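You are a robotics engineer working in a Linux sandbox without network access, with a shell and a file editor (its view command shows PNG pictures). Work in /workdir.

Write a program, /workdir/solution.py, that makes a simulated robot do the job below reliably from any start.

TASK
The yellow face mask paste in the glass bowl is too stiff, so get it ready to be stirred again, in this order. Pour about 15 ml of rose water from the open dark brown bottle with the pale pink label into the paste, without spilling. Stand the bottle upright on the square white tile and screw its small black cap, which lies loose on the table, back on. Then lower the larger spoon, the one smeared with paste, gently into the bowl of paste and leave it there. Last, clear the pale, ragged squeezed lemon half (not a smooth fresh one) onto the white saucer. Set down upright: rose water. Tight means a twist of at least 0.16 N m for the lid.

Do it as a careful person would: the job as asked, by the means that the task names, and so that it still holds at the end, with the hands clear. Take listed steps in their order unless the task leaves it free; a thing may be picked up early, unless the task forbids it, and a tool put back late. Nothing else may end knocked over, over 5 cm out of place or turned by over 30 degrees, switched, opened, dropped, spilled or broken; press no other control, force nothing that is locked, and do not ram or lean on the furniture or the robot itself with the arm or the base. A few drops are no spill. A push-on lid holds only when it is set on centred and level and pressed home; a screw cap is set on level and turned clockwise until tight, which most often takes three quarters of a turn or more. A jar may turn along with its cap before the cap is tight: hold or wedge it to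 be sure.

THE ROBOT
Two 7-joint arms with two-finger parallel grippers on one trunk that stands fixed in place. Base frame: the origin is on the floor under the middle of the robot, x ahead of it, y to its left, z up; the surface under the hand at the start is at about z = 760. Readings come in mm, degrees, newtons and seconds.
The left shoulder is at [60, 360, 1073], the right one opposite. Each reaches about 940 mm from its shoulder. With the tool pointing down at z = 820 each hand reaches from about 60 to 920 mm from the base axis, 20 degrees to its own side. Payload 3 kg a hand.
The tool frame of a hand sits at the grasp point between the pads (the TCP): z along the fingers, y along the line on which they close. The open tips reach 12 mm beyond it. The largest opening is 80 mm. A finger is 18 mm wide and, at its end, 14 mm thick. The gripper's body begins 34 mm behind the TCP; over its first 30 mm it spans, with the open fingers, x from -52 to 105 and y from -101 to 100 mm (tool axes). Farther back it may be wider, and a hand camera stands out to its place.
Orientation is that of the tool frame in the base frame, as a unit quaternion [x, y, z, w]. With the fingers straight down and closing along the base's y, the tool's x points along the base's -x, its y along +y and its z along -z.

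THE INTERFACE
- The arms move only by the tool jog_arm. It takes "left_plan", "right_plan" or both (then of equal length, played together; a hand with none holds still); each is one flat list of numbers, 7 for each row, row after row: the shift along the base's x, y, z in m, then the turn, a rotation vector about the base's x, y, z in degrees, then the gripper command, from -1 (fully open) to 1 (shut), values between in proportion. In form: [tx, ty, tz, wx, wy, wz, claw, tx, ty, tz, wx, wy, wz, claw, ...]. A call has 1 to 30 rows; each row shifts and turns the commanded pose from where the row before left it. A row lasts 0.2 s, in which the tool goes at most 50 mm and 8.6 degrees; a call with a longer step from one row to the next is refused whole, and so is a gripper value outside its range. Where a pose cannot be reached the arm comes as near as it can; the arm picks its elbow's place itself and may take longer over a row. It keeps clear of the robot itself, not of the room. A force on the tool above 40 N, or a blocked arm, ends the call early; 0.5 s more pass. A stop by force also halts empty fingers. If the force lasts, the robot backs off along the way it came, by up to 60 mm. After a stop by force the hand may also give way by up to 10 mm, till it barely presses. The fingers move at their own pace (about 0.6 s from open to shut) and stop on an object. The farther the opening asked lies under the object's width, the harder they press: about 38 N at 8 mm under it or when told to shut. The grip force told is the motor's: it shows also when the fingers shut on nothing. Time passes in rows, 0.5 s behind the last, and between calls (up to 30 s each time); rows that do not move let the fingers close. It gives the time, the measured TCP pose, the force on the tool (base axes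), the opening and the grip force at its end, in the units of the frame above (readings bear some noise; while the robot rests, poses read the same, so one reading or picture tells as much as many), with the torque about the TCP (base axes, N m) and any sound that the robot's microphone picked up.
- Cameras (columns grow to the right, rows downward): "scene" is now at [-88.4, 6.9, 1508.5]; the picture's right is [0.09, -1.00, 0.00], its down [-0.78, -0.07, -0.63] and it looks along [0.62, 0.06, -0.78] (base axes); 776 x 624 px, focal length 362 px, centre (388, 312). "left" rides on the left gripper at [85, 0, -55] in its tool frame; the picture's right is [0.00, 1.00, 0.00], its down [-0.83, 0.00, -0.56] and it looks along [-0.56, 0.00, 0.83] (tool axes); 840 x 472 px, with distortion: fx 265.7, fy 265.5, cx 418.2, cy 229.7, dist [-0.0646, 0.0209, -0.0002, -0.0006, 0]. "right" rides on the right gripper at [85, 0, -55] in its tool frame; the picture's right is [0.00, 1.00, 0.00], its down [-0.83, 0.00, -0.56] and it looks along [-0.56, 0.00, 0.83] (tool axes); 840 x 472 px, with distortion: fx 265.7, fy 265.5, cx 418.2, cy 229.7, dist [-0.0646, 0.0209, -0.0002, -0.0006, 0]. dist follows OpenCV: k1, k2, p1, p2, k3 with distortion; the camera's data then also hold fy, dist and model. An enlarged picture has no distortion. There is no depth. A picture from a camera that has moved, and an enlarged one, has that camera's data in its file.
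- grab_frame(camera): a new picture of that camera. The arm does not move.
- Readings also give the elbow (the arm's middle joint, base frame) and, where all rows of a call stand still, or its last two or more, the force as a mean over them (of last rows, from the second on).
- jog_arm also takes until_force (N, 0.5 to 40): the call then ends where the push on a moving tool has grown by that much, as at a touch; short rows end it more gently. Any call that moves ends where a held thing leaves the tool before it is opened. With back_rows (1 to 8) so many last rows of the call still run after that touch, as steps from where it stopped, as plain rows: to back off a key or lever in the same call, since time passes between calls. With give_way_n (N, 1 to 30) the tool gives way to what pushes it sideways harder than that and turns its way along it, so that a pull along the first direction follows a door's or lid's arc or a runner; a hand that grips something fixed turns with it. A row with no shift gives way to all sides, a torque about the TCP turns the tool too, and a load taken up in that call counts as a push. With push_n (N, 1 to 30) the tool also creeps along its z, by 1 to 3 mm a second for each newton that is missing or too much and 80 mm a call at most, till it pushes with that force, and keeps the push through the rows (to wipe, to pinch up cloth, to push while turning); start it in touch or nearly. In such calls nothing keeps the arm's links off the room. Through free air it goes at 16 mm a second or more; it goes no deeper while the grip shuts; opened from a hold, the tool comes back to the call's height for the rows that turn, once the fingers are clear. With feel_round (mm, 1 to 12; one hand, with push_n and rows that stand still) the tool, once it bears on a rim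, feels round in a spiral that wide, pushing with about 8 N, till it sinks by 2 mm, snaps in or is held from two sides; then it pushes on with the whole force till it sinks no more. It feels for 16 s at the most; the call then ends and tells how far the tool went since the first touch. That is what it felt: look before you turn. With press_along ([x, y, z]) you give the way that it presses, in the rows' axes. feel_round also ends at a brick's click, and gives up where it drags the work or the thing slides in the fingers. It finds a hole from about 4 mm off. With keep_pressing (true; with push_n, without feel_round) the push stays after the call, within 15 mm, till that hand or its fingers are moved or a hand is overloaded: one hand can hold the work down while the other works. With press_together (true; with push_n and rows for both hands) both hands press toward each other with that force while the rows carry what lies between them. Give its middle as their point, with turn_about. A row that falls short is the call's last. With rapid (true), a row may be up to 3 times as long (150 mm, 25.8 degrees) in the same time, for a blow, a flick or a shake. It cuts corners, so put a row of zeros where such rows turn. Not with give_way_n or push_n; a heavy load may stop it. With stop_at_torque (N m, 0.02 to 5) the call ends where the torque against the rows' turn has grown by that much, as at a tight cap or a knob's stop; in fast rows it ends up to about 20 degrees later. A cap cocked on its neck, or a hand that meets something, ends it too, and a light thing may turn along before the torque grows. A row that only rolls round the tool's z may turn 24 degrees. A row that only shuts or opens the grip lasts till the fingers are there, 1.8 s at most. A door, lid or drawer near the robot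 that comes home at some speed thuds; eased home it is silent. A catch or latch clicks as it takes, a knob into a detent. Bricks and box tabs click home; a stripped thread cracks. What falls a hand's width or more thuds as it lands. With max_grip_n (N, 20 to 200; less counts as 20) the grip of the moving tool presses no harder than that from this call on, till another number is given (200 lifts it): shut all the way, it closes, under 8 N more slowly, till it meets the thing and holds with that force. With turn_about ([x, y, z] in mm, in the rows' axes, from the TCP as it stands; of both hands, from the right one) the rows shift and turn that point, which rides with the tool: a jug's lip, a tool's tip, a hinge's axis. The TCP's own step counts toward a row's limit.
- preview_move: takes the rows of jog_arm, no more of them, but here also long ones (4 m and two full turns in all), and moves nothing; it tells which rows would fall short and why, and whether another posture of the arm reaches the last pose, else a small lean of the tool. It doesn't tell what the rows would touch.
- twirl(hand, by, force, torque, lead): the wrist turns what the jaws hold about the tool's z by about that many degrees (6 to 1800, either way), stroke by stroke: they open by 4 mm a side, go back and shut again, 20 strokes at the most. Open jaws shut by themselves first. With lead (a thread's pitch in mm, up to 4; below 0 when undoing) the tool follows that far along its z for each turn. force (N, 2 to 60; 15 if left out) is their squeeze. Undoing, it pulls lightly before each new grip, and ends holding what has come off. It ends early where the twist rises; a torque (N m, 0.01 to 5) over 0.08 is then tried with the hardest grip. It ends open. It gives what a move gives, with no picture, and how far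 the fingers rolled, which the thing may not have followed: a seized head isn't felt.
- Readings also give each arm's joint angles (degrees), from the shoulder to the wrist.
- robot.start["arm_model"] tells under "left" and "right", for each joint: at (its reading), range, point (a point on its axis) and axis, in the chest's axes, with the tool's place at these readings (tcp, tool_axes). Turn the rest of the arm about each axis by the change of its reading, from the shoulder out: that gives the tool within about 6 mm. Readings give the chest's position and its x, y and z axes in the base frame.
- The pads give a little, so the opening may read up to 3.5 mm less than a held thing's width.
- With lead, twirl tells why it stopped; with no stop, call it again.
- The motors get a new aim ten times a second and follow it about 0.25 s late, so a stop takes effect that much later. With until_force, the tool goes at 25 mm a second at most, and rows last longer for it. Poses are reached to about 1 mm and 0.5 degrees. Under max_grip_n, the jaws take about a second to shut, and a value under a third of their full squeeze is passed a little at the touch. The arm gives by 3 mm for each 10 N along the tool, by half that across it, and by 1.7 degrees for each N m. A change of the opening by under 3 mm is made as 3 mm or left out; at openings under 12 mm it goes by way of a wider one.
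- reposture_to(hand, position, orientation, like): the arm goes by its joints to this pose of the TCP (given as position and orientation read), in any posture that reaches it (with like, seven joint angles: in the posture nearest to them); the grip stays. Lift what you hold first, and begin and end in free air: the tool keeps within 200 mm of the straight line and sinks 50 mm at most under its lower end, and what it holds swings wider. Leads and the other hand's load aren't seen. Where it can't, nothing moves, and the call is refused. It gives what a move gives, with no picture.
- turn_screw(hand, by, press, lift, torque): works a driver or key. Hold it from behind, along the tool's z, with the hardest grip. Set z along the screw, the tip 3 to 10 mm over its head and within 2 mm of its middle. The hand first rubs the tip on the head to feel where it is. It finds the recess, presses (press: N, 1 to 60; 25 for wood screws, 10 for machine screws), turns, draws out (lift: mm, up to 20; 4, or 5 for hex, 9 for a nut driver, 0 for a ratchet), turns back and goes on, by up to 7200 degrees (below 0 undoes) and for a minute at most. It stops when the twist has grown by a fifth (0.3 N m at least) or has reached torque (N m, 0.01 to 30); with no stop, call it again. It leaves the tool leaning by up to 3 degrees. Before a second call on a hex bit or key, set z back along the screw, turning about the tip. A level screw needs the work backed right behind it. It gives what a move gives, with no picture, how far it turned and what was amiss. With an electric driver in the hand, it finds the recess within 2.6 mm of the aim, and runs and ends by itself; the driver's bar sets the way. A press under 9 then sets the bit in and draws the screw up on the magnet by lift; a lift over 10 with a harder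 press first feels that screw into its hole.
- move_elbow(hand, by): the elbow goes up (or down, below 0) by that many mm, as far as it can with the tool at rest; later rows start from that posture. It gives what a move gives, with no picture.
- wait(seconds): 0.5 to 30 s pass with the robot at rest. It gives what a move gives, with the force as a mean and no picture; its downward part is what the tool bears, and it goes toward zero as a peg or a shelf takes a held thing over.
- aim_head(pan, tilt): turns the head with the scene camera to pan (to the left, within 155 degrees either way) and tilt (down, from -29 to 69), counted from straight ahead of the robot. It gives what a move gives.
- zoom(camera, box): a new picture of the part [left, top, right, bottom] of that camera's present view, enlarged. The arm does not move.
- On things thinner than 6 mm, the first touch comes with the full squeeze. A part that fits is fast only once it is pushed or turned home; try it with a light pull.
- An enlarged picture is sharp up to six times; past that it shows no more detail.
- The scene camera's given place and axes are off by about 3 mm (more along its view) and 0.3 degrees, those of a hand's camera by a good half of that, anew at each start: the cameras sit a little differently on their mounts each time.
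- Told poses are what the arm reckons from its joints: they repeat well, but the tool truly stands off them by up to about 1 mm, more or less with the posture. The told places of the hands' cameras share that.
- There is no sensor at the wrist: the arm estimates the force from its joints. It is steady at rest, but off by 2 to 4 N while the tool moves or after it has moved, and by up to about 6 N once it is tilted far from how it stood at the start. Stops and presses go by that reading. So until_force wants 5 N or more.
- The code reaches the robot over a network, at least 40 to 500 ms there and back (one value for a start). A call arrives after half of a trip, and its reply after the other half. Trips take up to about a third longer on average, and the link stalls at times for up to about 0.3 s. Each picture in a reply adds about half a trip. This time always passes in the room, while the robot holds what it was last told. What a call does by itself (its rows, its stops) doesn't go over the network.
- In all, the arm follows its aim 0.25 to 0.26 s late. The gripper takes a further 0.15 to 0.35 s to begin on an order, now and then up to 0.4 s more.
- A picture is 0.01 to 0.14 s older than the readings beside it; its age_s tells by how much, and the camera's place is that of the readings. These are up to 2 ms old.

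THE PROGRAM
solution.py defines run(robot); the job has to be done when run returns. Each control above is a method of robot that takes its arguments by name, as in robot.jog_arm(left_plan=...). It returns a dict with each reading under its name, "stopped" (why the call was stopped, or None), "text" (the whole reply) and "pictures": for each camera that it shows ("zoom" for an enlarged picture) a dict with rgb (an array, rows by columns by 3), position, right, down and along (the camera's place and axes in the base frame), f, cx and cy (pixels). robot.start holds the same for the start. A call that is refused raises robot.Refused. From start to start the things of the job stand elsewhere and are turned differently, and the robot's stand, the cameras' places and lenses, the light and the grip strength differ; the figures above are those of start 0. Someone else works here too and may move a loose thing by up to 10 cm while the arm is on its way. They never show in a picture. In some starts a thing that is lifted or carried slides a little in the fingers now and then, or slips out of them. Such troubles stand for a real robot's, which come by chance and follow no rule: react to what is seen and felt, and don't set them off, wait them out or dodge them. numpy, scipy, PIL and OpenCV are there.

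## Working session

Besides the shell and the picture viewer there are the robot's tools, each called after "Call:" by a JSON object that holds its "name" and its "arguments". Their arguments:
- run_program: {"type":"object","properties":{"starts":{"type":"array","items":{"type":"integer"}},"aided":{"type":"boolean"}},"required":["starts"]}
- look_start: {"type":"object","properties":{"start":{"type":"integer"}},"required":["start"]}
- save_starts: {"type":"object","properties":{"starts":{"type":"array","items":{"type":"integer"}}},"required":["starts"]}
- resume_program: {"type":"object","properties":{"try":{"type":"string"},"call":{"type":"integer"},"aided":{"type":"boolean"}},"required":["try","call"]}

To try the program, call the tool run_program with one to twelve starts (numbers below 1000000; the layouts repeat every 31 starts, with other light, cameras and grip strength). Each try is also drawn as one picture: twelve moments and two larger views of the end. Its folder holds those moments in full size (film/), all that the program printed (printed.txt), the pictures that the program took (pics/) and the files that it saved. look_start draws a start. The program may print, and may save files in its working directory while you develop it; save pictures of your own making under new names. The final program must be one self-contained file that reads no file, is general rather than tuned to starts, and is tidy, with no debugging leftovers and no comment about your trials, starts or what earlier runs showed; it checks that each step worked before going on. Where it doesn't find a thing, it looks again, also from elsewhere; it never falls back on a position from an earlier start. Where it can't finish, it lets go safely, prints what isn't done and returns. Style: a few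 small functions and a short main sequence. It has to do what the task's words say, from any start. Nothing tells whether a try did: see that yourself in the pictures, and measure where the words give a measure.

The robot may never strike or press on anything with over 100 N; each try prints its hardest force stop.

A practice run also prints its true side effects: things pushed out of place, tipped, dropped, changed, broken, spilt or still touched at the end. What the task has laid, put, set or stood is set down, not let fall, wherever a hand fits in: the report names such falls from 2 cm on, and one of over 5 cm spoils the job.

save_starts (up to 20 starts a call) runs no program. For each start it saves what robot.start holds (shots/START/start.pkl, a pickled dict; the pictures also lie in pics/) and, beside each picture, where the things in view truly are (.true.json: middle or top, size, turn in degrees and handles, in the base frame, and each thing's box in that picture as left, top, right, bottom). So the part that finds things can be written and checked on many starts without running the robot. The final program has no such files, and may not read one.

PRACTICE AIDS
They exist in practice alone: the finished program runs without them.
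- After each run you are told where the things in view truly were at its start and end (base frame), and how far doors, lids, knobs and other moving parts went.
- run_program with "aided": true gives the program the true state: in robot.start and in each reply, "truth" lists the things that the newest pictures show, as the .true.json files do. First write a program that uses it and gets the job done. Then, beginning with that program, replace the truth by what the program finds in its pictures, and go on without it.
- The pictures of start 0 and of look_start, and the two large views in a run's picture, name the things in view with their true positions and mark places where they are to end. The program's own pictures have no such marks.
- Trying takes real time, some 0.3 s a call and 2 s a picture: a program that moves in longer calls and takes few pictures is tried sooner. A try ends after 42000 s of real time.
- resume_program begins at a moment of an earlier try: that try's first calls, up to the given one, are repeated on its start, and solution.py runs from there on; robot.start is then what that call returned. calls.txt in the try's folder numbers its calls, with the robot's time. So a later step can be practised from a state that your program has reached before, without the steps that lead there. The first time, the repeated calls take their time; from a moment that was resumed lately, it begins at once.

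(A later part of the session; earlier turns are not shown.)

View /workdir/runs/051_start1073/film.png

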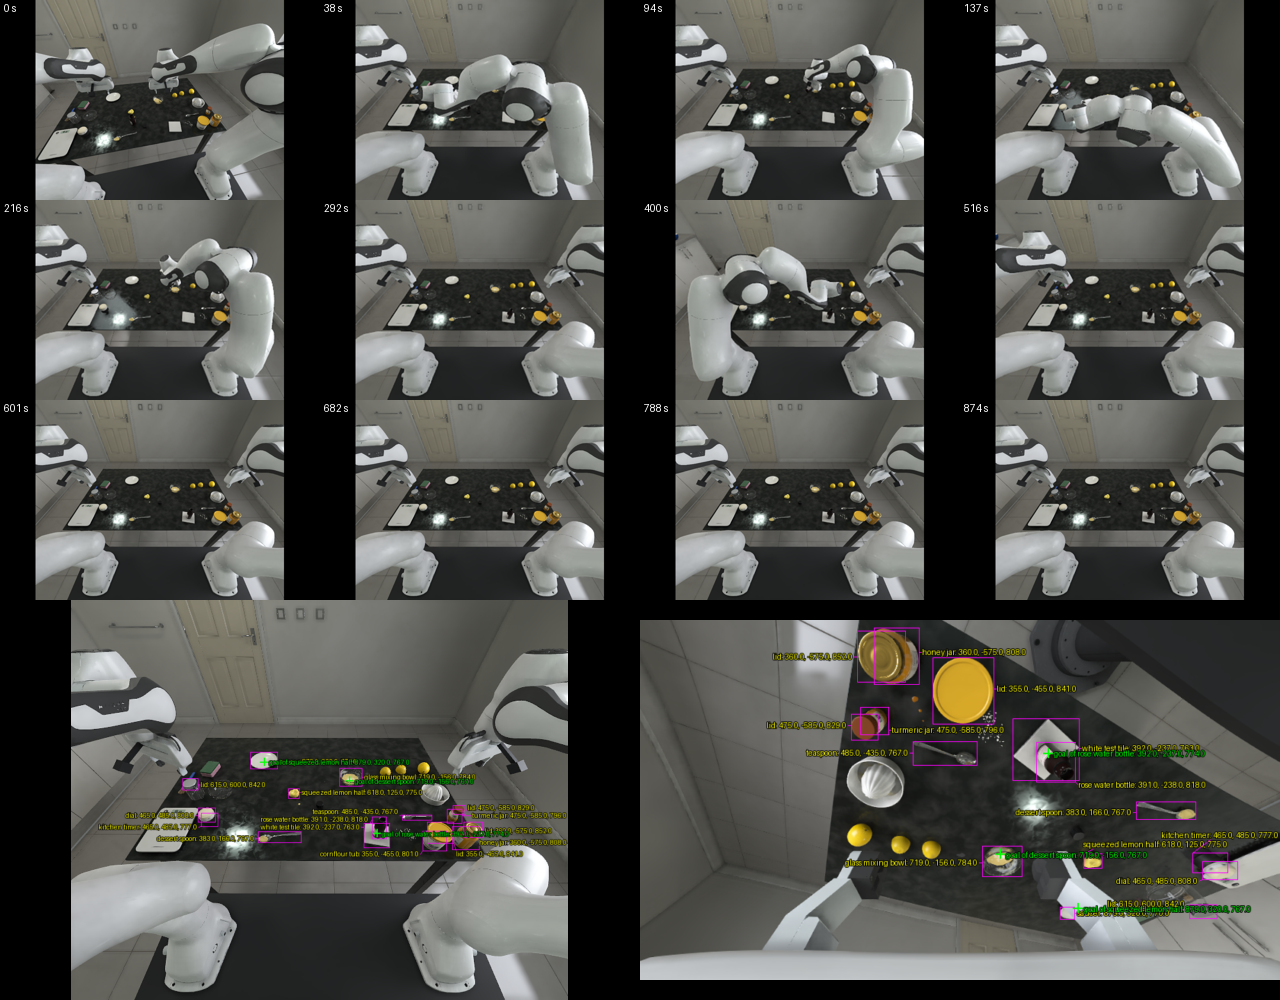

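```bash
cd /workdir && md5sum solution.py && wc -l src/*.py && cat src/a_motion.py
```

```text
dfd788496cb4ea45164adc204c09f8e8  solution.py
  299 src/a_motion.py
  312 src/b_vision.py
  179 src/c_rig.py
  563 src/d_steps.py
 1353 total
"""Pours rose water into the paste, caps the bottle on the tile, lays the spoon in the bowl and clears the lemon.

Lengths are in mm and angles in degrees, in the base frame. A pose is (position, rotation matrix).
"""
from collections import namedtuple
from itertools import product

import cv2
import numpy as np
from scipy import ndimage
from scipy.spatial.transform import Rotation

TABLE = 760.0
UP = np.array([0.0, 0.0, 1.0])
MIDDLE = np.array([640.0, 0.0, TABLE])
SAFE = TABLE + 200
OPEN = 80.0


class Trouble(Exception):
    """A step cannot be finished."""


class Blocked(Trouble):
    """No hand has a free way to do what is asked."""


# ---------------------------------------------------------------- geometry

def unit(v):
    return v / np.linalg.norm(v)


def heading(yaw):
    return np.array([np.cos(np.radians(yaw)), np.sin(np.radians(yaw)), 0.0])


def bearing(v):
    return np.degrees(np.arctan2(v[1], v[0]))


def wrapped(angle):
    return (angle + 180) % 360 - 180


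def at(point, z):
    return np.array([point[0], point[1], z], float)


def apart(a, b):
    return float(np.hypot(a[0] - b[0], a[1] - b[1]))


def spin(axis, angle):
    return Rotation.from_rotvec(np.asarray(axis) * angle, degrees=True).as_matrix()


def tip(yaw, angle):
    """The turn that leans an upright thing toward yaw."""
    return spin(heading(yaw + 90), angle)


def aim(yaw, pitch):
    """Fingers toward yaw and pitched down, jaws level, the camera on the upper side."""
    return tip(yaw, pitch) @ np.column_stack([UP, heading(yaw - 90), heading(yaw)])


def shifted(pose, shift):
    return pose[0] + shift, pose[1]


def backed(pose, distance):
    return shifted(pose, -distance * pose[1][:, 2])


def turned(pose, rotation, pivot):
    return pivot + rotation @ (pose[0] - pivot), rotation @ pose[1]


def raised(pose):
    return at(pose[0], max(pose[0][2], SAFE)), pose[1]


def difference(a, b):
    """The shift and the turn that lead from one pose to another."""
    return b[0] - a[0], Rotation.from_matrix(b[1] @ a[1].T).as_rotvec(degrees=True)


def balls(radius, *corners, step=20):
    """Spheres (x, y, z, radius) along the line between two corners."""
    a, b = np.array(corners[0], float), np.array(corners[-1], float)
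    return [(*p, radius) for p in np.linspace(a, b, int(np.linalg.norm(b - a) / step) + 1)]


HAND = np.array(balls(19, (0, -84, -52), (0, 84, -52), step=14) + balls(25, (0, -76, -80), (0, 76, -80))
                + balls(22, (-36, 0, -64)) + balls(22, (93, 0, -66)) + balls(14, (35, 0, -92), (60, 0, -84))
                + balls(22, (0, -70, -125), (0, 70, -125), step=35) + balls(47, (0, 0, -140), (0, 0, -230), step=45))


def fingers(opening, with_bottle):
    pairs = [(0, s * (opening / 2 + y), z, r) for s in (1, -1) for y, z, r in ((7, 2, 10), (9, -11, 11), (14, -24, 13))]
    return np.array(pairs + [(-30, 0, 12, 20) if with_bottle else pairs[0]])


# ---------------------------------------------------------------- arms

Load = namedtuple('Load', 'name sight origin width')


class Arm:
    """Moves one arm, and foresees with its joint model where the links would go."""

    def __init__(self, rig, side):
        start = rig.robot.start
        model, chest, axes = start['arm_model'][side], np.array(start['chest position']), np.array(start['chest axes'])
        self.rig, self.side, self.opening, self.load = rig, side, OPEN, None
        self.zero, self.limits = np.radians(model['at']), np.radians(model['range'])
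        self.points, self.axes = np.array(model['point']) @ axes + chest, np.array(model['axis']) @ axes
        self.axes /= np.linalg.norm(self.axes, axis=1, keepdims=True)
        self.tool = np.array(model['tcp']) @ axes + chest, (np.array(model['tool_axes']) @ axes).T
        self.sign = 1 if side == 'left' else -1
        self.home, self.posture = (np.array([400.0, 440.0 * self.sign, 1120.0]), aim(180 - 25 * self.sign, 90)), None
        self.camera_error = mounting_error(reframed(start['pictures'][side], *self.pose))

    def read(self, name):
        return np.array(self.rig.state[f'{self.side}_{name}'], float)

    @property
    def pose(self):
        return self.read('position'), Rotation.from_quat(self.read('orientation')).as_matrix()

    @property
    def joints(self):
        return np.radians(self.read('joint angles'))

    @property
    def width(self):
        return float(self.read('width'))

    @property
    def other(self):
        return self.rig.left if self is self.rig.right else self.rig.right

    @property
    def has_bottle(self):
        return self.load is not None and self.load.name == 'bottle'

    def point(self, offset):
        """Where a point that rides with the tool is now."""
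        return self.pose[0] + self.pose[1] @ offset

    def rows(self, route, speed, swing):
        """Rows that go straight from pose to pose, by at most speed mm and swing degrees each."""
        rows = []
        for shift, turn in map(difference, [self.pose, *route], route):
            count = int(max(np.linalg.norm(shift) / speed, np.linalg.norm(turn) / swing)) + 1
            rows += [[*shift / count / 1000, *turn / count, 1 - 2 * self.opening / OPEN]] * count
        return rows

    def play(self, rows, control='jog_arm', **options):
        return self.rig.call(control, **{self.side + '_plan': np.ravel(rows).tolist()}, **options)

    def move(self, *route, speed=35, swing=7):
        """Goes along a route and makes sure of the arrival."""
        rows = self.rows(route, speed, swing)
        for i in range(0, len(rows), 30):
            if self.play(rows[i:i + 30])['stopped']:
                raise Trouble(f'the {self.side} arm has {self.rig.state["stopped"]}')
        shift, turn = difference(self.pose, route[-1])
        if np.linalg.norm(shift) > 6 or np.linalg.norm(turn) > 4:
            raise Trouble(f'the {self.side} hand fell short of its aim')

    def go(self, pose, **pace):
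        self.move(*self.way(pose), **pace)

    def go_home(self):
        """Moves out of the scene camera's view, and into a posture that leaves all joints room."""
        if np.linalg.norm(self.pose[0] - self.home[0]) > 5:
            self.move(raised(self.pose))
            if self.posture is None or self.load or self.foresee([[self.home]], self.rig.posts(), self.width, self.other.posture)[0] > 0.2:
                self.go(self.home, speed=45, swing=8)
        if self.posture is None:
            self.posture = self.joints
        if not self.load and (np.abs(self.joints - self.posture).max() > 0.6 or np.linalg.norm(self.pose[0] - self.home[0]) > 20):
            self.rig.call('reposture_to', hand=self.side, position=self.home[0].tolist(),
                          orientation=Rotation.from_matrix(self.home[1]).as_quat().tolist(), like=np.degrees(self.posture).tolist())

    def touch_down(self, pose):
        """Lowers the hand slowly to a pose just under it, and stops where it bears on something."""
        for _ in range(2):
            self.play(self.rows([shifted(pose, -3 * UP)], 3, 2)[:30], until_force=5)
            if self.pose[0][2] < pose[0][2] + 3:
                return

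    def ease_up(self, height):
        """Rises without a check of the arrival: a press leaves the arm's aim beside the hand, which catches up on its next move."""
        self.play(self.rows([shifted(self.pose, height * UP)], 5, 1))

    def rest(self, rows=1, **options):
        return self.play(self.rows([self.pose], 1, 1) * rows, **options)

    def open_to(self, opening):
        self.opening, self.load = min(opening, OPEN), None
        self.rest()

    def shut(self, grip):
        """Closes the jaws on a thing of known width."""
        before, self.opening = self.opening, 0.0
        self.rest(max_grip_n=grip.force)
        if not grip.narrowest < self.width < grip.widest:
            self.open_to(before)
            raise Trouble(f'the {self.side} hand has missed its grip')

    def winding(self, pose):
        """The hand's turn about the vertical, counted on the side that the wrist can turn to."""
        m = pose[1] @ aim(0, 90).T
        middle = bearing(pose[0] - self.points[0]) + 180 - 33 * self.sign
        return middle + wrapped(bearing([m[0, 0] + m[1, 1], m[1, 0] - m[0, 1]]) - middle)

    def way(self, goal, start=None):
        """Poses that lead over everything on the table to a goal. A wide turn is made at middle reach with the fingers down."""
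        a, b = raised(start or self.pose), raised(goal)
        yaws = np.linspace(self.winding(a), self.winding(b), 3)
        if self.has_bottle or np.ptp(yaws) < 45:
            return [a, a, b, b, b, goal]
        spots = np.linspace(a[0], b[0], 5)[1:4]
        outward = (spots - self.points[0]) * (1, 1, 0)
        reach = np.linalg.norm(outward, axis=1, keepdims=True)
        spots += outward * (reach.clip(380, 680) / reach - 1)
        return [a, *((spot, aim(yaw, 90)) for spot, yaw in zip(spots, yaws)), b, goal]

    def forward(self, q):
        """Tool position, tool axes, joint points and joint axes for each row of joint angles."""
        turns = Rotation.from_rotvec(((q - self.zero)[..., None] * self.axes).reshape(-1, 3)).as_matrix().reshape(-1, 7, 3, 3)
        rot, shift, points, axes = np.tile(np.eye(3), (len(q), 1, 1)), np.zeros((len(q), 3)), [], []
        for i in range(7):
            points.append(rot @ self.points[i] + shift)
            axes.append(rot @ self.axes[i])
            rot = rot @ turns[:, i]
            shift = points[-1] - rot @ self.points[i]
        return rot @ self.tool[0] + shift, rot @ self.tool[1], np.stack(points, 1), np.stack(axes, 1)

    def solve(self, q, position, rotation):
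        """Least-motion joint angles for nearby poses, and by how far each is missed."""
        for _ in range(4):
            p, r, points, axes = self.forward(q)
            error = np.hstack([(position - p) / 300, Rotation.from_matrix(rotation @ r.mT).as_rotvec()])
            jacobian = np.concatenate([np.cross(axes, p[:, None] - points) / 300, axes], 2)
            step = (jacobian @ np.linalg.solve(jacobian.mT @ jacobian + 1e-3 * np.eye(6), error[..., None]))[..., 0]
            q = np.clip(q + np.clip(step, -0.4, 0.4), *self.limits.T)
        return q, 300 * np.linalg.norm(error, axis=1)

    def body(self, q, opening):
        """Spheres that cover fingers, hand, wrist and forearm, for each row of joint angles."""
        p, r, points, _ = self.forward(q)
        parts = np.vstack([fingers(opening, self.has_bottle), HAND])
        forearm = [points[:, 4] + (points[:, 3] - points[:, 4]) * k for k in np.linspace(0, 1, 7)]
        centres = np.concatenate([p[:, None] + parts[:, :3] @ r.mT, np.stack(forearm, 1)], 1)
        return centres, np.r_[parts[:, 3], np.full(7, 62.0)]

    def foresee(self, routes, posts, opening, partner=None):
        """Rates routes of equally many poses, and tells the joint angles at their ends.

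        The rating is 1 with ample margin to joint limits, table, posts and the other arm (at the partner angles, if given),
        and below 0 if the route is blocked.
        """
        q = np.tile(self.joints, (len(routes), 1))
        p, r = self.forward(q)[:2]
        others, radii = self.other.body(np.atleast_2d(self.other.joints if partner is None else partner), self.other.width)
        rating, padded = np.ones(len(routes)), radii + 20 * (radii > 40)
        for poses in zip(*(self.way(route[0]) + route[1:] for route in routes)):
            shift = np.array([pose[0] for pose in poses]) - p
            turn = Rotation.from_matrix(np.array([pose[1] for pose in poses]) @ r.mT).as_rotvec()
            count = int(max(np.linalg.norm(shift, axis=1).max() / 50, np.linalg.norm(turn, axis=1).max() / 0.25)) + 1
            for _ in range(count):
                p, r = p + shift / count, Rotation.from_rotvec(turn / count).as_matrix() @ r
                q, miss = self.solve(q, p, r)
                centres, radii = self.body(q, opening)
                free = np.minimum(q - self.limits[:, 0], self.limits[:, 1] - q).min(1)
                gaps = np.linalg.norm(centres[:, :, None] - others[:, None], axis=3) - padded - padded[:, None]
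                rating = np.min([rating, np.degrees(np.minimum(free, q[:, 3] - 0.7)) / 20, 1.5 - miss / 2,
                                 room(centres, radii, posts) / 20, gaps.min((1, 2)) / 10], 0)
        return rating, q

    def reaches(self, route):
        rows = self.rows(self.way(route[0]) + route[1:], 1000, 170)
        return 'fall short' not in self.play(rows[:30], 'preview_move')['text']


def room(centres, radii, posts):
    """The least gap of each set of spheres to the table (fingers apart) and to posts (x, y, radius, top)."""
    gaps = np.where(np.arange(len(radii)) < 7, 99, 2 * (centres[..., 2] - radii - TABLE))
    x, y, radius, top = np.array([*posts, (0, 0, 0, 0)], np.float32).T
    low = centres[..., 2] - radii < top.max() + 20
    near, size = centres[low].astype(np.float32), np.broadcast_to(radii, low.shape)[low]
    beside, above = np.hypot(near[:, :1] - x, near[:, 1:2] - y) - radius, near[:, 2:] - top
    distance = np.hypot(np.maximum(beside, 0), np.maximum(above, 0)) + np.minimum(np.maximum(beside, above), 0)
    gaps[low] = np.minimum(gaps[low], distance.min(1) - size)
    return gaps.min(1)
```

```bash
cd /workdir && cat src/c_rig.py
```

```text
# ---------------------------------------------------------------- robot and table

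Option = namedtuple('Option', 'arm route cost', defaults=[0])


def footprint(name, sight):
    """Posts (x, y, radius, top) that cover a thing."""
    stations, kind = np.arange(0, 150, 20) if name == 'spoon' else [0], THINGS[name]
    return [(*(sight.place - back * heading(sight.yaw))[:2], kind.radius, sight.place[2] + kind.height) for back in stations]


class Rig:
    """The robot with its latest readings, and what it has seen on the table."""

    def __init__(self, robot):
        self.robot, self.state, self.frames = robot, dict(robot.start), {}
        self.arms = self.left, self.right = Arm(self, 'left'), Arm(self, 'right')
        self.loose, self.seen, self.fixed, self.doubted = list(THINGS), {}, [], []
        self.kinds, self.floors, self.goal_depth = dict(THINGS), dict.fromkeys(THINGS, TABLE), None

    def call(self, control, **arguments):
        reply = getattr(self.robot, control)(**arguments)
        self.state.update(reply)
        if 'camera' not in arguments:
            self.frames = {}
        return reply

    def homing_order(self):
        """The arm that reaches farther across leaves first, or the other would box it in."""
        return sorted(self.arms, key=lambda arm: arm.sign * arm.pose[0][1])

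    def photo(self, camera, box=None):
        """A new picture, or the enlarged part of one, with a hand camera's place put right."""
        reply = self.call('zoom', camera=camera, box=box) if box else self.call('grab_frame', camera=camera)
        picture = reply['pictures']['zoom' if box else camera]
        if camera == 'scene':
            return picture
        arm = getattr(self, camera)
        return dict(picture, position=picture['position'] + arm.pose[1] @ arm.camera_error)

    def frame(self, camera):
        """A camera's whole picture, taken since the last move."""
        if camera not in self.frames:
            self.frames[camera] = self.photo(camera)
        return self.frames[camera]

    def zoom(self, camera, centre, radius, height=0, axes=np.eye(3)):
        """An enlarged picture of a cylinder, as far as the camera sees it."""
        whole = self.frame(camera)
        ring = centre + radius * np.array([axes @ heading(yaw) for yaw in range(0, 360, 15)])
        pixels = project(whole, np.vstack([ring, ring + height * axes[:, 2]])).clip(0, whole['rgb'].shape[1::-1])
        box = [int(v) for v in (*pixels.min(0), *pixels.max(0))]
        return dict(self.photo(camera, box) if np.ptp(pixels, axis=0).min() > 12 else whole, whole=whole)

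    def inspect(self, name, camera, place):
        """A close look for a thing at a place."""
        kind, place = self.kinds[name], at(place, self.floors[name])
        picture = self.zoom(camera, place, kind.extent + 30, kind.height)
        return detect_cap(picture, place) if name == 'cap' else detect(picture, kind, place, 25)

    def lookalikes(self, name, eye):
        """Posts over what could be taken for a thing: the paste in the bowl, or the bottle's neck as it appears against the table."""
        if name == 'cap' and 'bottle' in self.seen:
            foot = self.seen['bottle'].place
            return [(*(foot + (foot - eye) * z / max(eye[2] - foot[2] - z, 1))[:2], 26, 0) for z in range(0, 101, 10)]
        return self.posts_of('bowl') if name in ('lemon', 'spoon', 'empty bowl') else []

    def scan(self, name, camera, centre, reach, picture=None):
        """Looks over an area, then closely at its likeliest spots: the thing's sight, or None."""
        kind, best = self.kinds[name], None
        picture = picture or self.zoom(camera, centre, reach + kind.extent, kind.height)
        taken = self.lookalikes(name, picture['position'])
        for _ in range(4):
            guess = detect(picture, kind, at(centre, self.floors[name]), reach, taken)
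            sight = self.inspect(name, camera, guess.place) if guess.score > 0.1 else guess
            if sight.score > (best.score if best else kind.least):
                best = sight
            if sight.score > kind.least + 0.18:
                break
            taken.append((*guess.place[:2], max(kind.radius, 30), 0))
        return best

    def locate(self, name, camera):
        """Sees a thing again: where it was, even if half hidden, or as far off as someone may have put it."""
        place, yaw, _, tilt = self.seen.pop(name)
        sight = self.inspect(name, camera, place)
        if sight.score < THINGS[name].least * (0.55 if apart(sight.place, place) < 4 else 1):
            sight = self.scan(name, camera, place, 130)
        if not sight:
            raise Trouble(f'the {name} is no longer to be seen where it was')
        if tilt == sight.tilt == 90:  # from above, the two ends of a lying cap look alike
            sight = sight._replace(yaw=yaw + wrapped(2 * (sight.yaw - yaw)) / 2)
        self.seen[name] = sight
        return sight

    def confirm(self, name, camera):
        """Makes sure at the last moment that a thing's outline is still in its place, unless the hand has proved to hide it there."""
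        kind, (place, yaw, *_) = THINGS[name]._replace(cue=no_cue), self.seen[name]
        sight = search(self.zoom(camera, place, kind.extent + 25, kind.height), kind, place, 25, 1, [yaw])
        if (sight.score < 0.33 or apart(sight.place, place) > 10) and all(apart(place, old) > 5 for old in self.doubted):
            self.doubted.append(place)
            raise Trouble(f'the {name} seems to have been moved')

    def posts_of(self, name):
        return footprint(name, self.seen[name]) if name in self.seen else []

    def posts(self, *but):
        return self.fixed + [post for name in self.seen if name not in but for post in self.posts_of(name)]

    def settle(self, name):
        """From now on this thing is only an obstacle."""
        self.fixed += self.posts_of(name)
        self.seen.pop(name, None)
        self.loose.remove(name)

    def choose(self, options, posts, opening):
        """The option with the most room, less its cost, that the robot's own preview confirms."""
        rated = []
        for arm in {option.arm for option in options}:
            own = [option for option in options if option.arm is arm]
            rated += zip(arm.foresee([option.route for option in own], posts, opening)[0], own)
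        rated.sort(key=lambda pair: pair[1].cost - pair[0] if pair[0] > 0.2 else 2 - pair[0])
        for rating, option in rated[:15]:
            if rating > -0.3 and option.arm.reaches(option.route):
                return option
        raise Blocked('there is no free way for the hand')


def survey(rig, *needed):
    """Finds the loose things from the head; the hands' cameras then search the table for needed ones that it misses."""
    for arm in rig.homing_order():
        arm.go_home()
    rig.call('aim_head', pan=0, tilt=48)
    picture = rig.zoom('scene', MIDDLE, 480)
    for name in rig.loose:
        sight = rig.scan(name, 'scene', MIDDLE, 560, picture)
        if sight and not (name in rig.seen and apart(sight.place, rig.seen[name].place) < 35):
            rig.seen[name] = sight
    if not rig.fixed:
        rig.fixed = obstacles([rig.frame(camera) for camera in ('scene', 'left', 'right')], rig.posts())
    for name in needed:
        if name not in rig.seen:
            rig.seen[name] = hunt(rig, name)


def hunt(rig, name):
    """Searches the table part by part, each from above with the nearer hand's camera."""
    for x, y in ((-180, -100), (-180, 100), (120, -100), (120, 100), (0, -300), (0, 300)):
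        arm, place = rig.left if y > 0 else rig.right, MIDDLE + (x, y, 0)
        yaws = bearing(arm.home[0] - place) + np.arange(-45, 46, 15)
        lookouts = [Option(arm, [(at(place + 200 * heading(yaw), TABLE + 300), aim(yaw, 90))]) for yaw in yaws]
        arm.go(rig.choose(lookouts, rig.posts(), OPEN).route[0], speed=45, swing=8)
        sight = rig.scan(name, arm.side, place, 220)
        arm.go_home()
        if sight:
            return sight
    raise Trouble(f'the {name} is nowhere to be seen')


def approach(rig, name, plan, looks):
    """Follows a plan's route for its first poses, looking at the thing from each and planning anew if it has been moved.

    Tells the arm and the rest of the route, fitted to the last look.
    """
    for _ in range(4):
        arm, route, _ = plan(rig.seen[name])
        for i in range(looks):
            arm.move(route[i], speed=20) if i else arm.go(route[0])
            before, now = rig.seen[name], rig.locate(name, arm.side)
            turn = wrapped(now.yaw - before.yaw) if name == 'spoon' or now.tilt == 90 else 0
            if apart(before.place, now.place) > (15 if i else 30) or abs(turn) > 12 or now.tilt != before.tilt:
                arm.move(*route[:i][::-1], raised(route[0]), speed=20)
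                break
            route = [turned(shifted(pose, now.place - before.place), spin(UP, turn), now.place) for pose in route]
        else:
            return arm, route[looks:]
    raise Trouble(f'the {name} does not stay put')
```

```bash
cd /workdir && head -c 29000 src/d_steps.py
```

```text
Grip = namedtuple('Grip', 'looks opening force narrowest widest')
GRIPS = {
    'bottle': Grip(2, 80, 35, 38, 47),
    'cap': Grip(2, 60, 25, 28, 36),
    'spoon': Grip(1, 40, 25, 5, 14),
    'lemon': Grip(2, 80, 20, 25, 66),
}


def lift(rig, arm, name, height):
    """Grips and raises a thing, and remembers where it can be put back."""
    arm.shut(GRIPS[name])
    arm.load = Load(name, rig.seen.pop(name), arm.pose, arm.width)
    arm.move(shifted(arm.pose, height * UP), speed=10)


def reach(rig, name, options):
    """Brings open jaws round a thing by the best of the options for its sight. Their routes have the hold as their third pose."""
    def plan(sight):
        option = rig.choose(list(options(sight)), rig.posts(name), grip.opening)
        option.arm.opening = grip.opening
        return option._replace(route=option.route[:3])

    grip = GRIPS[name]
    arm, rest = approach(rig, name, plan, grip.looks)
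    arm.move(*rest, speed=10)
    return arm


def pick(rig, name, options):
    arm = reach(rig, name, options)
    if name == 'spoon':  # moved along itself, it would still lie between the jaws
        rig.confirm(name, arm.side)
    lift(rig, arm, name, 60)
    return arm


def put_back(arm):
    origin = arm.load.origin
    if np.linalg.norm(arm.pose[0] - origin[0]) > 70:
        arm.go(shifted(origin, 60 * UP))
    arm.touch_down(origin)


def release(arm, gap):
    """Opens the jaws by gap and backs out along the fingers."""
    arm.open_to(arm.width + gap)
    arm.move(backed(arm.pose, 75), speed=15)


def let_go(arm):
    """Puts back what the hand still carries, and draws the hand clear."""
    arm.rest()
    if arm.load and arm.width > arm.load.width / 2:
        put_back(arm)
    if arm.pose[0][2] < SAFE - 30:
        release(arm, 0 if arm.opening else 24)
    arm.open_to(OPEN)


# ---------------------------------------------------------------- rose water

YAWS = np.arange(50, 410, 10)
DOSE = 15000 / (np.pi * 19.25 ** 2)
MOUTH = np.array([-2.5, 0, 53]) @ aim(0, 22)
RIM, CAP_TOP = (11.5, 13.55), (16.2,)


def find_ring(rig, guess, radii, cue=no_cue):
    """Where a ring before the right hand's camera is, which lies square to a bottle in that hand."""
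    axes = rig.right.pose[1] @ aim(0, 22).T
    picture = reframed(rig.zoom('right', guess, radii[-1] + 14, axes=axes), guess, axes)
    offset, score = fit(picture, np.zeros(3), np.outer(radii, CIRCLE), 10, 0.15, 1.25, cue)
    if score < 0.35:
        raise Trouble('the top of the bottle is not where it should be')
    return guess + axes @ offset


def find_mouth(rig):
    guess = rig.right.point(MOUTH)
    if 'cap' in rig.loose:
        return find_ring(rig, guess, RIM, rim_cue)
    return find_ring(rig, guess + 5 * UP, CAP_TOP) - 5 * UP


def gripping(rig, yaw):
    """The right hand's poses on its way to the standing bottle."""
    hold = at(rig.seen['bottle'].place, rig.floors['bottle'] + 103) - aim(yaw, 22) @ MOUTH, aim(yaw, 22)
    return [shifted(backed(hold, 80), 110 * UP), backed(hold, 80), hold]


def note_bottle(rig):
    """Sees where the bottle stands between the open jaws, on the table or on the tile."""
    mouth = find_mouth(rig)
    rig.floors['bottle'] = TABLE + (THINGS['tile'].height if mouth[2] > TABLE + 107 else 0)
    rig.seen['bottle'] = Sight(at(mouth, rig.floors['bottle']), 0, 1)


def centre_on_bottle(rig):
    note_bottle(rig)
    rig.right.move(gripping(rig, bearing(rig.right.pose[1][:, 2]))[-1], speed=4)


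def reach_bottle(rig, sequels):
    """Brings the right hand to the bottle; sequels pair each allowed yaw with an option for what is to follow."""
    def options(_):
        for yaw, (arm, sequel, cost) in sequels:
            route = gripping(rig, yaw)
            yield Option(arm, [*route, raised(route[-1]), *sequel], cost)

    reach(rig, 'bottle', options)
    centre_on_bottle(rig)


def held_mouth(rig, expected=MOUTH, leeway=4):
    """Where the bottle's mouth is in the tool's frame."""
    seen = find_mouth(rig)
    position, rotation = rig.right.pose  # as read with the picture, for the arm may still be settling
    mouth = (seen - position) @ rotation
    if np.linalg.norm(mouth - expected) > leeway:
        raise Trouble('the bottle does not sit right in the fingers')
    return mouth


def lift_bottle(rig):
    """Grips the bottle and raises it bit by bit, making sure that it comes along."""
    lift(rig, rig.right, 'bottle', 14)
    for _ in range(2):
        held_mouth(rig)
        rig.right.move(shifted(rig.right.pose, 14 * UP), speed=10)
    return held_mouth(rig)


def peeking(place, yaw):
    """The pose from which the hand's camera sees a place past the bottle, which leans too little to run."""
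    return at(place - 60 * heading(yaw), TABLE + 150), aim(yaw, 67)


def pouring(bowl, yaw, roll, mouth, angle):
    """The hand's pose with the bottle tilted by angle, its lip over the paste and its side clear of the rim."""
    cos, sin, toward = *heading(angle)[:2], yaw - roll
    lip = bowl - 18 * heading(toward) + (60 + abs(roll) / 4 + (39 * cos + 8) / sin) * UP
    rotation = tip(toward, angle) @ aim(yaw, 22)
    return lip - tip(toward, angle) @ heading(toward) * 11.5 - rotation @ mouth, rotation


def pourings(rig, mouth, angle, now):
    """Ways to pour for each yaw and roll of the hand: a look, the tilt and the way back to upright."""
    bowl, options = rig.seen['bowl'].place, []
    for yaw, roll in product(YAWS, range(-60, 61, 20)):
        leaning, low, brim, tilted = (pouring(bowl, yaw, roll, mouth, a) for a in (45, 58, angle - 8, angle))
        look, high = peeking(bowl, yaw), shifted(leaning, 35 * UP)
        route = [look, high, low, brim, tilted, low, high, (look[0], aim(yaw, 22))]
        options.append(Option(rig.right, route, abs(roll) / 150 + abs(yaw - now) / 400))
    return options


def reach_to_pour(rig):
    """Brings the hand to the bottle from a side from which the wrist can go on to pour."""
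    survey(rig, 'bottle', 'bowl', 'tile')
    routes = [option.route for option in pourings(rig, MOUTH, 86, 0)]
    ratings, sequels = rig.right.foresee(routes, rig.posts('bottle'), 42)[0], []
    for yaw in YAWS:
        options = pourings(rig, MOUTH, 86, yaw)
        sequels += [(yaw, options[i]) for i in np.argsort([option.cost for option in options] - ratings)[:8]]
    reach_bottle(rig, sequels)


def water_depth(rig):
    """How deep the settled water stands under the mouth of the upright bottle, standing or held."""
    rig.call('wait', seconds=4)
    arm, mouth = rig.right, find_mouth(rig)
    axes = arm.pose[1] @ arm.load.origin[1].T if arm.load else np.eye(3)
    depth = liquid_depth(reframed(rig.zoom('right', mouth, 14), mouth, axes))
    if np.isnan(depth):
        raise Trouble('the level of the rose water is not to be seen')
    return depth


def draining(depth):
    """The tilt at which the bottle runs down to that depth."""
    return 56.9 + depth / 2.6


def tilt_bottle(rig, mouth, angle, leeway):
    """Tilts the bottle over the bowl until the flow has ended, unless it has slid by more than leeway, and brings it upright again."""
    def plan(_):
        return rig.choose(pourings(rig, mouth, angle, rig.right.winding(rig.right.pose)), rig.posts(), 42)

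    arm, (high, low, brim, tilted, *back) = approach(rig, 'bowl', plan, 1)
    arm.move(high, low, speed=12, swing=3)
    try:
        held_mouth(rig, mouth, leeway)
        rig.confirm('bowl', 'right')
        arm.move(brim, speed=12, swing=3)
        held_mouth(rig, mouth, leeway)
        arm.move(tilted, swing=0.8)
        rig.call('wait', seconds=5)
    finally:
        arm.move(*back, speed=12, swing=4)


def pour(rig):
    """Pours in portions; after each, the level in the bottle tells how far to tilt it for the next."""
    reach_to_pour(rig)
    depth = water_depth(rig)
    rig.goal_depth = rig.goal_depth or depth + DOSE
    mouth = lift_bottle(rig)
    offset, bias = depth - water_depth(rig), 0
    for count in range(1, 8):
        lacking = rig.goal_depth - depth
        if lacking < 1.5:
            return
        reserve = 0.3 * lacking if lacking > 8 else 0
        angle = draining(rig.goal_depth - reserve) + bias
        tilt_bottle(rig, mouth, angle, 1 + reserve / 3)
        before, depth, mouth = mouth, water_depth(rig) + offset, held_mouth(rig)
        surprise = angle - bias - draining(depth)
        if abs(surprise) > 1 and np.linalg.norm(mouth - before) > 1:
            raise Trouble('the bottle has turned in the fingers, so that its level reads wrongly')
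        bias = min(bias + 0.6 * surprise, count / 2)
    raise Trouble('too little rose water has run out')


def stand_bottle(rig):
    def plan(sight):
        now, options = rig.right.winding(rig.right.pose), []
        for yaw in YAWS:
            pose = sight.place + 110 * UP - aim(yaw, 22) @ mouth, aim(yaw, 22)
            route = [peeking(sight.place, yaw), shifted(pose, 60 * UP), pose, backed(pose, 75)]
            options.append(Option(rig.right, route, abs(yaw - now) / 400))
        return rig.choose(options, rig.posts('tile'), OPEN)

    if not rig.right.load:
        reach_to_pour(rig)
        lift_bottle(rig)
    mouth = held_mouth(rig)
    arm, (above, standing, _) = approach(rig, 'tile', plan, 1)
    arm.move(above, speed=15, swing=5)
    arm.touch_down(standing)
    arm.open_to(OPEN)
    note_bottle(rig)
    release(arm, 0)
    arm.move(shifted(arm.pose, 70 * UP))
    if apart(rig.locate('tile', 'right').place, rig.seen['bottle'].place) > 22:
        raise Trouble('the bottle does not stand on the middle of the tile')
    rig.settle('tile')


# ---------------------------------------------------------------- cap

SKEWS = np.arange(-50, 51, 10)
TIGHT = 0.25


def upright_cap(rig):
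    if rig.seen['cap'].tilt:
        raise Blocked('the cap does not lie with its opening down')
    return rig.seen['cap']


def cap_taking(sight, yaw, pitch=40):
    hold = sight.place + 17 * UP, aim(yaw, pitch)
    return [shifted(backed(hold, 110), 70 * UP), backed(hold, 60), hold]


def capping(mouth, yaw):
    """The left hand's poses: beside the mouth, over it, at both ends of a stroke, and away."""
    over, end = (mouth + 27 * UP, aim(yaw, 40)), (mouth, aim(yaw - 20, 40))
    return [shifted(over, -80 * heading(yaw)), over, (mouth, aim(yaw + 20, 40)), end, backed(end, 75)]


def hold_bottle(rig):
    """Grips the standing bottle from a side that leaves the left hand a way to the neck and the loose cap."""
    arm, mouth, posts = rig.left, at(rig.seen['bottle'].place, rig.floors['bottle'] + 103), rig.posts('bottle')
    to_bottle, postures = rig.right.foresee([gripping(rig, yaw) for yaw in YAWS], posts, OPEN)
    to_neck = [arm.foresee([capping(mouth, yaw + 180 + skew) for yaw in YAWS], posts, 44, postures)[0] - abs(skew) / 200 for skew in SKEWS]
    ratings = np.minimum(to_bottle, np.max(to_neck, 0))
    if 'cap' in rig.loose:
        to_cap = [arm.foresee([cap_taking(upright_cap(rig), yaw)] * len(YAWS), rig.posts('cap'), 60, postures)[0] for yaw in YAWS[::2]]
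        ratings = np.minimum(ratings, np.max(to_cap, 0))
    costs = 1 - ratings + abs(YAWS - 110) / 600
    reach_bottle(rig, [(yaw, Option(rig.right, [], cost)) for yaw, rating, cost in zip(YAWS, ratings, costs) if rating > -0.3])
    rig.right.shut(GRIPS['bottle'])


def take_cap(rig, cappings):
    """Picks the cap up with the left hand, turned if possible as it will be at the neck, so that the way there is short and level."""
    def options(_):
        for yaw, ((arm, route, cost), rating) in product(YAWS, zip(cappings, ratings)):
            taking = cap_taking(upright_cap(rig), yaw)
            turn = abs(arm.winding(taking[-1]) - arm.winding(route[0]))
            carrying = arm.way(route[0], taking[-1]) + [shifted(pose, 30 * UP) for pose in route[2:4]]
            yield Option(arm, taking + carrying, cost - rating + turn / 400)

    ratings, _ = rig.left.foresee([option.route for option in cappings], rig.posts('bottle'), 44)
    pick(rig, 'cap', options)


def press_cap(rig, mouth, top):
    """Presses the centred cap down, feeling round if it catches; tells whether it has gone over the neck."""
    for feeling in ({}, {'feel_round': 3}):
        rig.left.rest(12, push_n=7, press_along=[0, 0, -1], **feeling)
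        rig.left.rest(3, push_n=1, press_along=[0, 0, -1])
        if find_ring(rig, rig.left.pose[0] + top, CAP_TOP)[2] - mouth[2] < 13:
            return True
    return False


def seat_cap(rig, held, over):
    """Centres the cap over the neck as the holding hand's camera shows it, and sets it on; tells whether it stays there when let go."""
    arm, load = rig.left, rig.left.load
    arm.move(over, shifted(over, -7 * UP), speed=7)
    mouth = rig.right.point(held)
    top = find_ring(rig, mouth + 23 * UP, CAP_TOP) - arm.pose[0]
    arm.move((mouth + 22 * UP - top, over[1]), speed=3)
    if press_cap(rig, mouth, top):
        arm.open_to(44)
        arm.ease_up(2)
        seat = find_ring(rig, mouth + 9 * UP, CAP_TOP)
        if apart(seat, rig.right.point(held)) < 3:
            return True
        arm.move((seat - 3 * UP, over[1]), speed=3)
        arm.shut(GRIPS['cap'])
        arm.load = load
    arm.ease_up(over[0][2] - arm.pose[0][2])
    return False


def set_cap_on(rig, held, beside, over):
    """Gets the cap seated; failing that, the hand leaves sideways, since the other hand's camera is overhead."""
    try:
        if not any(seat_cap(rig, held, over) for _ in range(4)):
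            raise Trouble('the cap does not go onto the neck')
    except Trouble:
        rig.left.move(over, beside, speed=7)
        raise
    rig.settle('cap')
    rig.kinds['bottle'] = CAPPED_BOTTLE


def stroke(rig, start, angle):
    """Grips the cap, turns it clockwise and lets go; tells the twist that both hands bore at the end."""
    def twist():
        return (rig.left.read('torque')[2] - rig.right.read('torque')[2]) / 2

    arm = rig.left
    arm.move(start)
    arm.shut(GRIPS['cap'])
    arm.play(arm.rows([turned(shifted(start, -angle / 90 * UP), spin(UP, -angle), start[0])], 5, 4.5))
    loaded = twist()
    arm.open_to(44)
    return loaded - twist()


def tighten(rig, start):
    """Turns the cap stroke by stroke; tells whether two in a row have met a firm twist."""
    firm = False
    for count in range(16):
        twist = stroke(rig, shifted(start, (1 - 0.5 * min(count, 6)) * UP), 15 if firm else 40)
        if firm and twist > TIGHT:
            return True
        firm = twist > TIGHT
    return False


def cap_bottle(rig):
    """Holds the bottle, sets the cap on unless it is there already, and screws it down."""
    survey(rig, *(name for name in ('bottle', 'cap') if name in rig.loose))
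    hold_bottle(rig)
    arm, held, facing = rig.left, held_mouth(rig), bearing(-rig.right.pose[1][:, 2])
    cappings = [Option(arm, capping(rig.right.point(held), facing + skew), abs(skew) / 120) for skew in SKEWS]
    if 'cap' in rig.loose:
        take_cap(rig, cappings)
    else:
        arm.open_to(44)
    beside, over, start, *_ = rig.choose(cappings, rig.posts('bottle'), 44).route
    arm.go(beside)
    arm.move(over, speed=7)
    if arm.load:
        set_cap_on(rig, held, beside, over)
    mouth = at(rig.right.point(held), start[0][2])
    tight = tighten(rig, (mouth, start[1]))
    release(arm, 10)
    top = find_ring(rig, mouth + 4 * UP, CAP_TOP)
    release(rig.right, 40)
    if not tight or top[2] - mouth[2] > 5.5:
        raise Trouble('the cap has not come tight')
    rig.settle('bottle')


# ---------------------------------------------------------------- spoon and lemon

SPOON_GRIP = np.array([-35.0, 0.0, 8.0])


def spoon_rest(bowl, yaw):
    """The pose of the spoon's middle when it rests in the bowl, its head toward yaw and its handle on the rim."""
    return bowl + 46 * UP - 49 * heading(yaw), tip(yaw, 26) @ spin(UP, yaw)


def spoon_layings(rig, arm, grasp, step):
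    """Ways to see the bowl beside the held spoon and lower it in, at a cost where its handle would be in the way of the lemon."""
    bowl, later = rig.seen['bowl'].place, rig.posts_of('lemon') + rig.posts_of('saucer')
    for yaw in range(-180, 180, step):
        middle, axes = spoon_rest(bowl, yaw)
        pose = middle + axes @ SPOON_GRIP, axes @ grasp
        side = np.sign((bowl - arm.points[0]) @ pose[1][:, 1])
        look = raised((bowl - pose[1] @ (0, 80 * side, 210), pose[1]))
        crowding = sum(max(0, 1.5 - apart(bowl - 120 * heading(yaw), post) / 90) for post in later)
        yield Option(arm, [look, shifted(pose, 100 * UP), pose, backed(pose, 75), look], crowding)


def check_spoon(rig, arm, grasp):
    """Makes sure that the handle rises out of the bowl, and notes it as an obstacle."""
    middle, axes = spoon_rest(rig.locate('bowl', arm.side).place, bearing(arm.pose[1] @ grasp[0]))
    picture = reframed(rig.zoom(arm.side, middle, 100, 40), middle, axes)
    if search(picture, HANDLE, np.zeros(3), 25, HANDLE.grain, range(-30, 31, 2)).score < HANDLE.least:
        raise Trouble('the spoon does not lie in the bowl')
    rig.fixed += [(x, y, 18, z + 12) for x, y, z in middle - np.outer((15, 45, 75), axes[:, 0])]


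def spoon_takings(sight):
    axes = spin(UP, sight.yaw)
    for pitch, flip in product((45, 52, 60, 80, 100, 115), (0, 180)):
        hold = sight.place + axes @ (SPOON_GRIP + (-61, 0, 7)), axes @ aim(0, pitch) @ spin(UP, flip)
        yield [backed(shifted(hold, 30 * axes[:, 0]), 125), shifted(hold, 40 * UP), hold], abs(pitch - 75) / 150


def lay_spoon(rig):
    def options(sight):
        for arm, (taking, cost) in product(rig.arms, spoon_takings(sight)):
            for _, route, crowding in spoon_layings(rig, arm, spin(UP, -sight.yaw) @ taking[-1][1], 20):
                yield Option(arm, taking + arm.way(route[0], taking[-1]) + route[1:-1], cost + crowding)

    survey(rig, 'spoon', 'bowl')
    rig.left.go(shifted(rig.left.home, (-80, 220, 30)))
    arm = pick(rig, 'spoon', options)
    grasp = spin(UP, -arm.load.sight.yaw) @ arm.load.origin[1]
    _, (above, resting, _, look) = approach(rig, 'bowl', lambda _: rig.choose(list(spoon_layings(rig, arm, grasp, 10)), rig.posts(), 26), 1)
    arm.move(above, shifted(resting, 25 * UP), speed=15)
    arm.move(resting, speed=4)
    release(arm, 17)
    arm.move(look)
    check_spoon(rig, arm, grasp)
    rig.settle('spoon')


STANCES = [aim(yaw, pitch) for yaw in range(-180, 180, 15) for pitch in (48, 55, 65, 80)]


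def lemon_takings(sight, upward=-UP):
    """The upward direction in the tool's frame tells the preferred pitch."""
    for rotation in STANCES:
        hold = sight.place + 17 * UP, rotation
        yield [backed(hold, 140), backed(hold, 60), hold], np.linalg.norm(rotation[2] - upward)


def lemon_laying(rig, arms, upward):
    """The best way to set the lemon on the saucer; one at the end of the arm's reach takes it on its near half."""
    options = []
    for arm, rotation, short in product(arms, STANCES, (20, 40, 50)):
        pose = at(rig.seen['saucer'].place - short * rotation[:, 2], TABLE + 22), rotation
        route = [backed(pose, 110), shifted(pose, 40 * UP), pose, backed(pose, 75)]
        options.append(Option(arm, route, np.linalg.norm(rotation[2] - upward) + short / 40))
    return rig.choose(options, rig.posts('lemon', 'saucer'), 66)


def clear_lemon(rig):
    def options(sight):
        arm, (laying, *_), _ = lemon_laying(rig, rig.arms, aim(0, 80)[2])
        return [Option(arm, taking + arm.way(laying, taking[-1]), cost) for taking, cost in lemon_takings(sight, laying[1][2])]

    survey(rig, 'lemon', 'saucer')
    arm = pick(rig, 'lemon', options)
    _, (above, resting, _) = approach(rig, 'saucer', lambda _: lemon_laying(rig, [arm], arm.load.origin[1][2]), 1)
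    arm.move(above, speed=15)
    arm.touch_down(resting)
    release(arm, 16)
    lemon = rig.inspect('lemon', arm.side, resting[0])
    if lemon.score < 0.4 or apart(lemon.place, rig.locate('saucer', arm.side).place) > 40:
        raise Trouble('the lemon does not lie on the saucer')


# ---------------------------------------------------------------- things that lie awkwardly

def righting(sight, rotation):
    """By how much the hand that holds a fallen cap has to pitch, as far as it can, to tip the opening downward."""
    pitch = np.degrees(np.arctan2(-rotation[2, 2], rotation[2, 0]))
    forward = rotation[:, 0] @ heading(sight.yaw) > 0 if sight.tilt == 90 else pitch < 80
    return (116 if forward else 42) - pitch if sight.tilt else 0


def cap_takings(sight):
    for yaw, pitch in product((sight.yaw, sight.yaw + 180) if sight.tilt == 90 else YAWS[::2], (42, 55, 80, 103, 116)):
        yield cap_taking(sight, yaw, pitch), pitch / 1000 - abs(righting(sight, aim(yaw, pitch))) / 30


def relay(rig, name):
    """Lays a thing on a free spot that both hands reach, pointing ahead; a fallen cap is tipped over on the way."""
    survey(rig, name)
    takings = {'cap': cap_takings, 'spoon': spoon_takings, 'lemon': lemon_takings}[name]
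    arm = pick(rig, name, lambda sight: [Option(arm, *taking) for arm, taking in product(rig.arms, takings(sight))])
    _, sight, (position, rotation), _ = arm.load
    hold, posts, options = (position, spin(rotation[:, 1], -righting(sight, rotation)) @ rotation), rig.posts(), []
    for x, y, turn in product(range(500, 701, 50), range(-150, 151, 50), range(0, 360, 30)):
        laid = sight._replace(place=np.array([x, y, TABLE]), yaw=sight.yaw + turn)
        gap = min(apart(own, post) - own[2] - post[2] for own, post in product(footprint(name, laid), posts))
        if gap > 15:
            pose = turned(shifted(hold, laid.place - sight.place), spin(UP, turn), laid.place)
            ahead = laid.yaw if name == 'spoon' else bearing(pose[1][:, 2])
            cost = abs(wrapped(ahead)) / 180 + apart(pose[0], (550, 0)) / 500 - min(gap, 80) / 80
            options.append(Option(arm, [shifted(pose, 40 * UP), pose, backed(pose, 75)], cost))
    above, pose, _ = rig.choose(options, posts, GRIPS[name].opening).route
    arm.go(above)
    arm.touch_down(shifted(pose, 2 * UP))
    release(arm, 20)


# ---------------------------------------------------------------- the job

Step = namedtuple('Step', 'name action movable')
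STEPS = [
    Step('pour the rose water', pour, None),
    Step('stand the bottle on the tile', stand_bottle, None),
    Step('screw the cap on', cap_bottle, 'cap'),
    Step('lay the spoon in the bowl', lay_spoon, 'spoon'),
    Step('clear the lemon onto the saucer', clear_lemon, 'lemon'),
]


def clear_hands(rig):
    for action, arm in product((let_go, let_go, Arm.go_home), rig.homing_order()):
        try:
            action(arm)
        except (Trouble, rig.robot.Refused) as trouble:
            print(f'While clearing the hands: {trouble}')


def attempt(rig, step):
    """Tries a step up to eight times. After a failure the hands are cleared, and a thing that could not be got at is laid anew."""
    awkward = None
    for _ in range(8):
        try:
            if awkward:
                relay(rig, awkward)
            step.action(rig)
            return True
        except (Trouble, rig.robot.Refused) as trouble:
            print(f'Trying to {step.name}: {trouble}')
            awkward = step.movable if isinstance(trouble, Blocked) else None
            clear_hands(rig)
    return False


def run(robot):
    rig, remaining = Rig(robot), list(STEPS)
    while remaining and attempt(rig, remaining[0]):
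        del remaining[0]
    clear_hands(rig)
    print('Not done: ' + '; '.join(step.name for step in remaining) if remaining else 'Done.')
```

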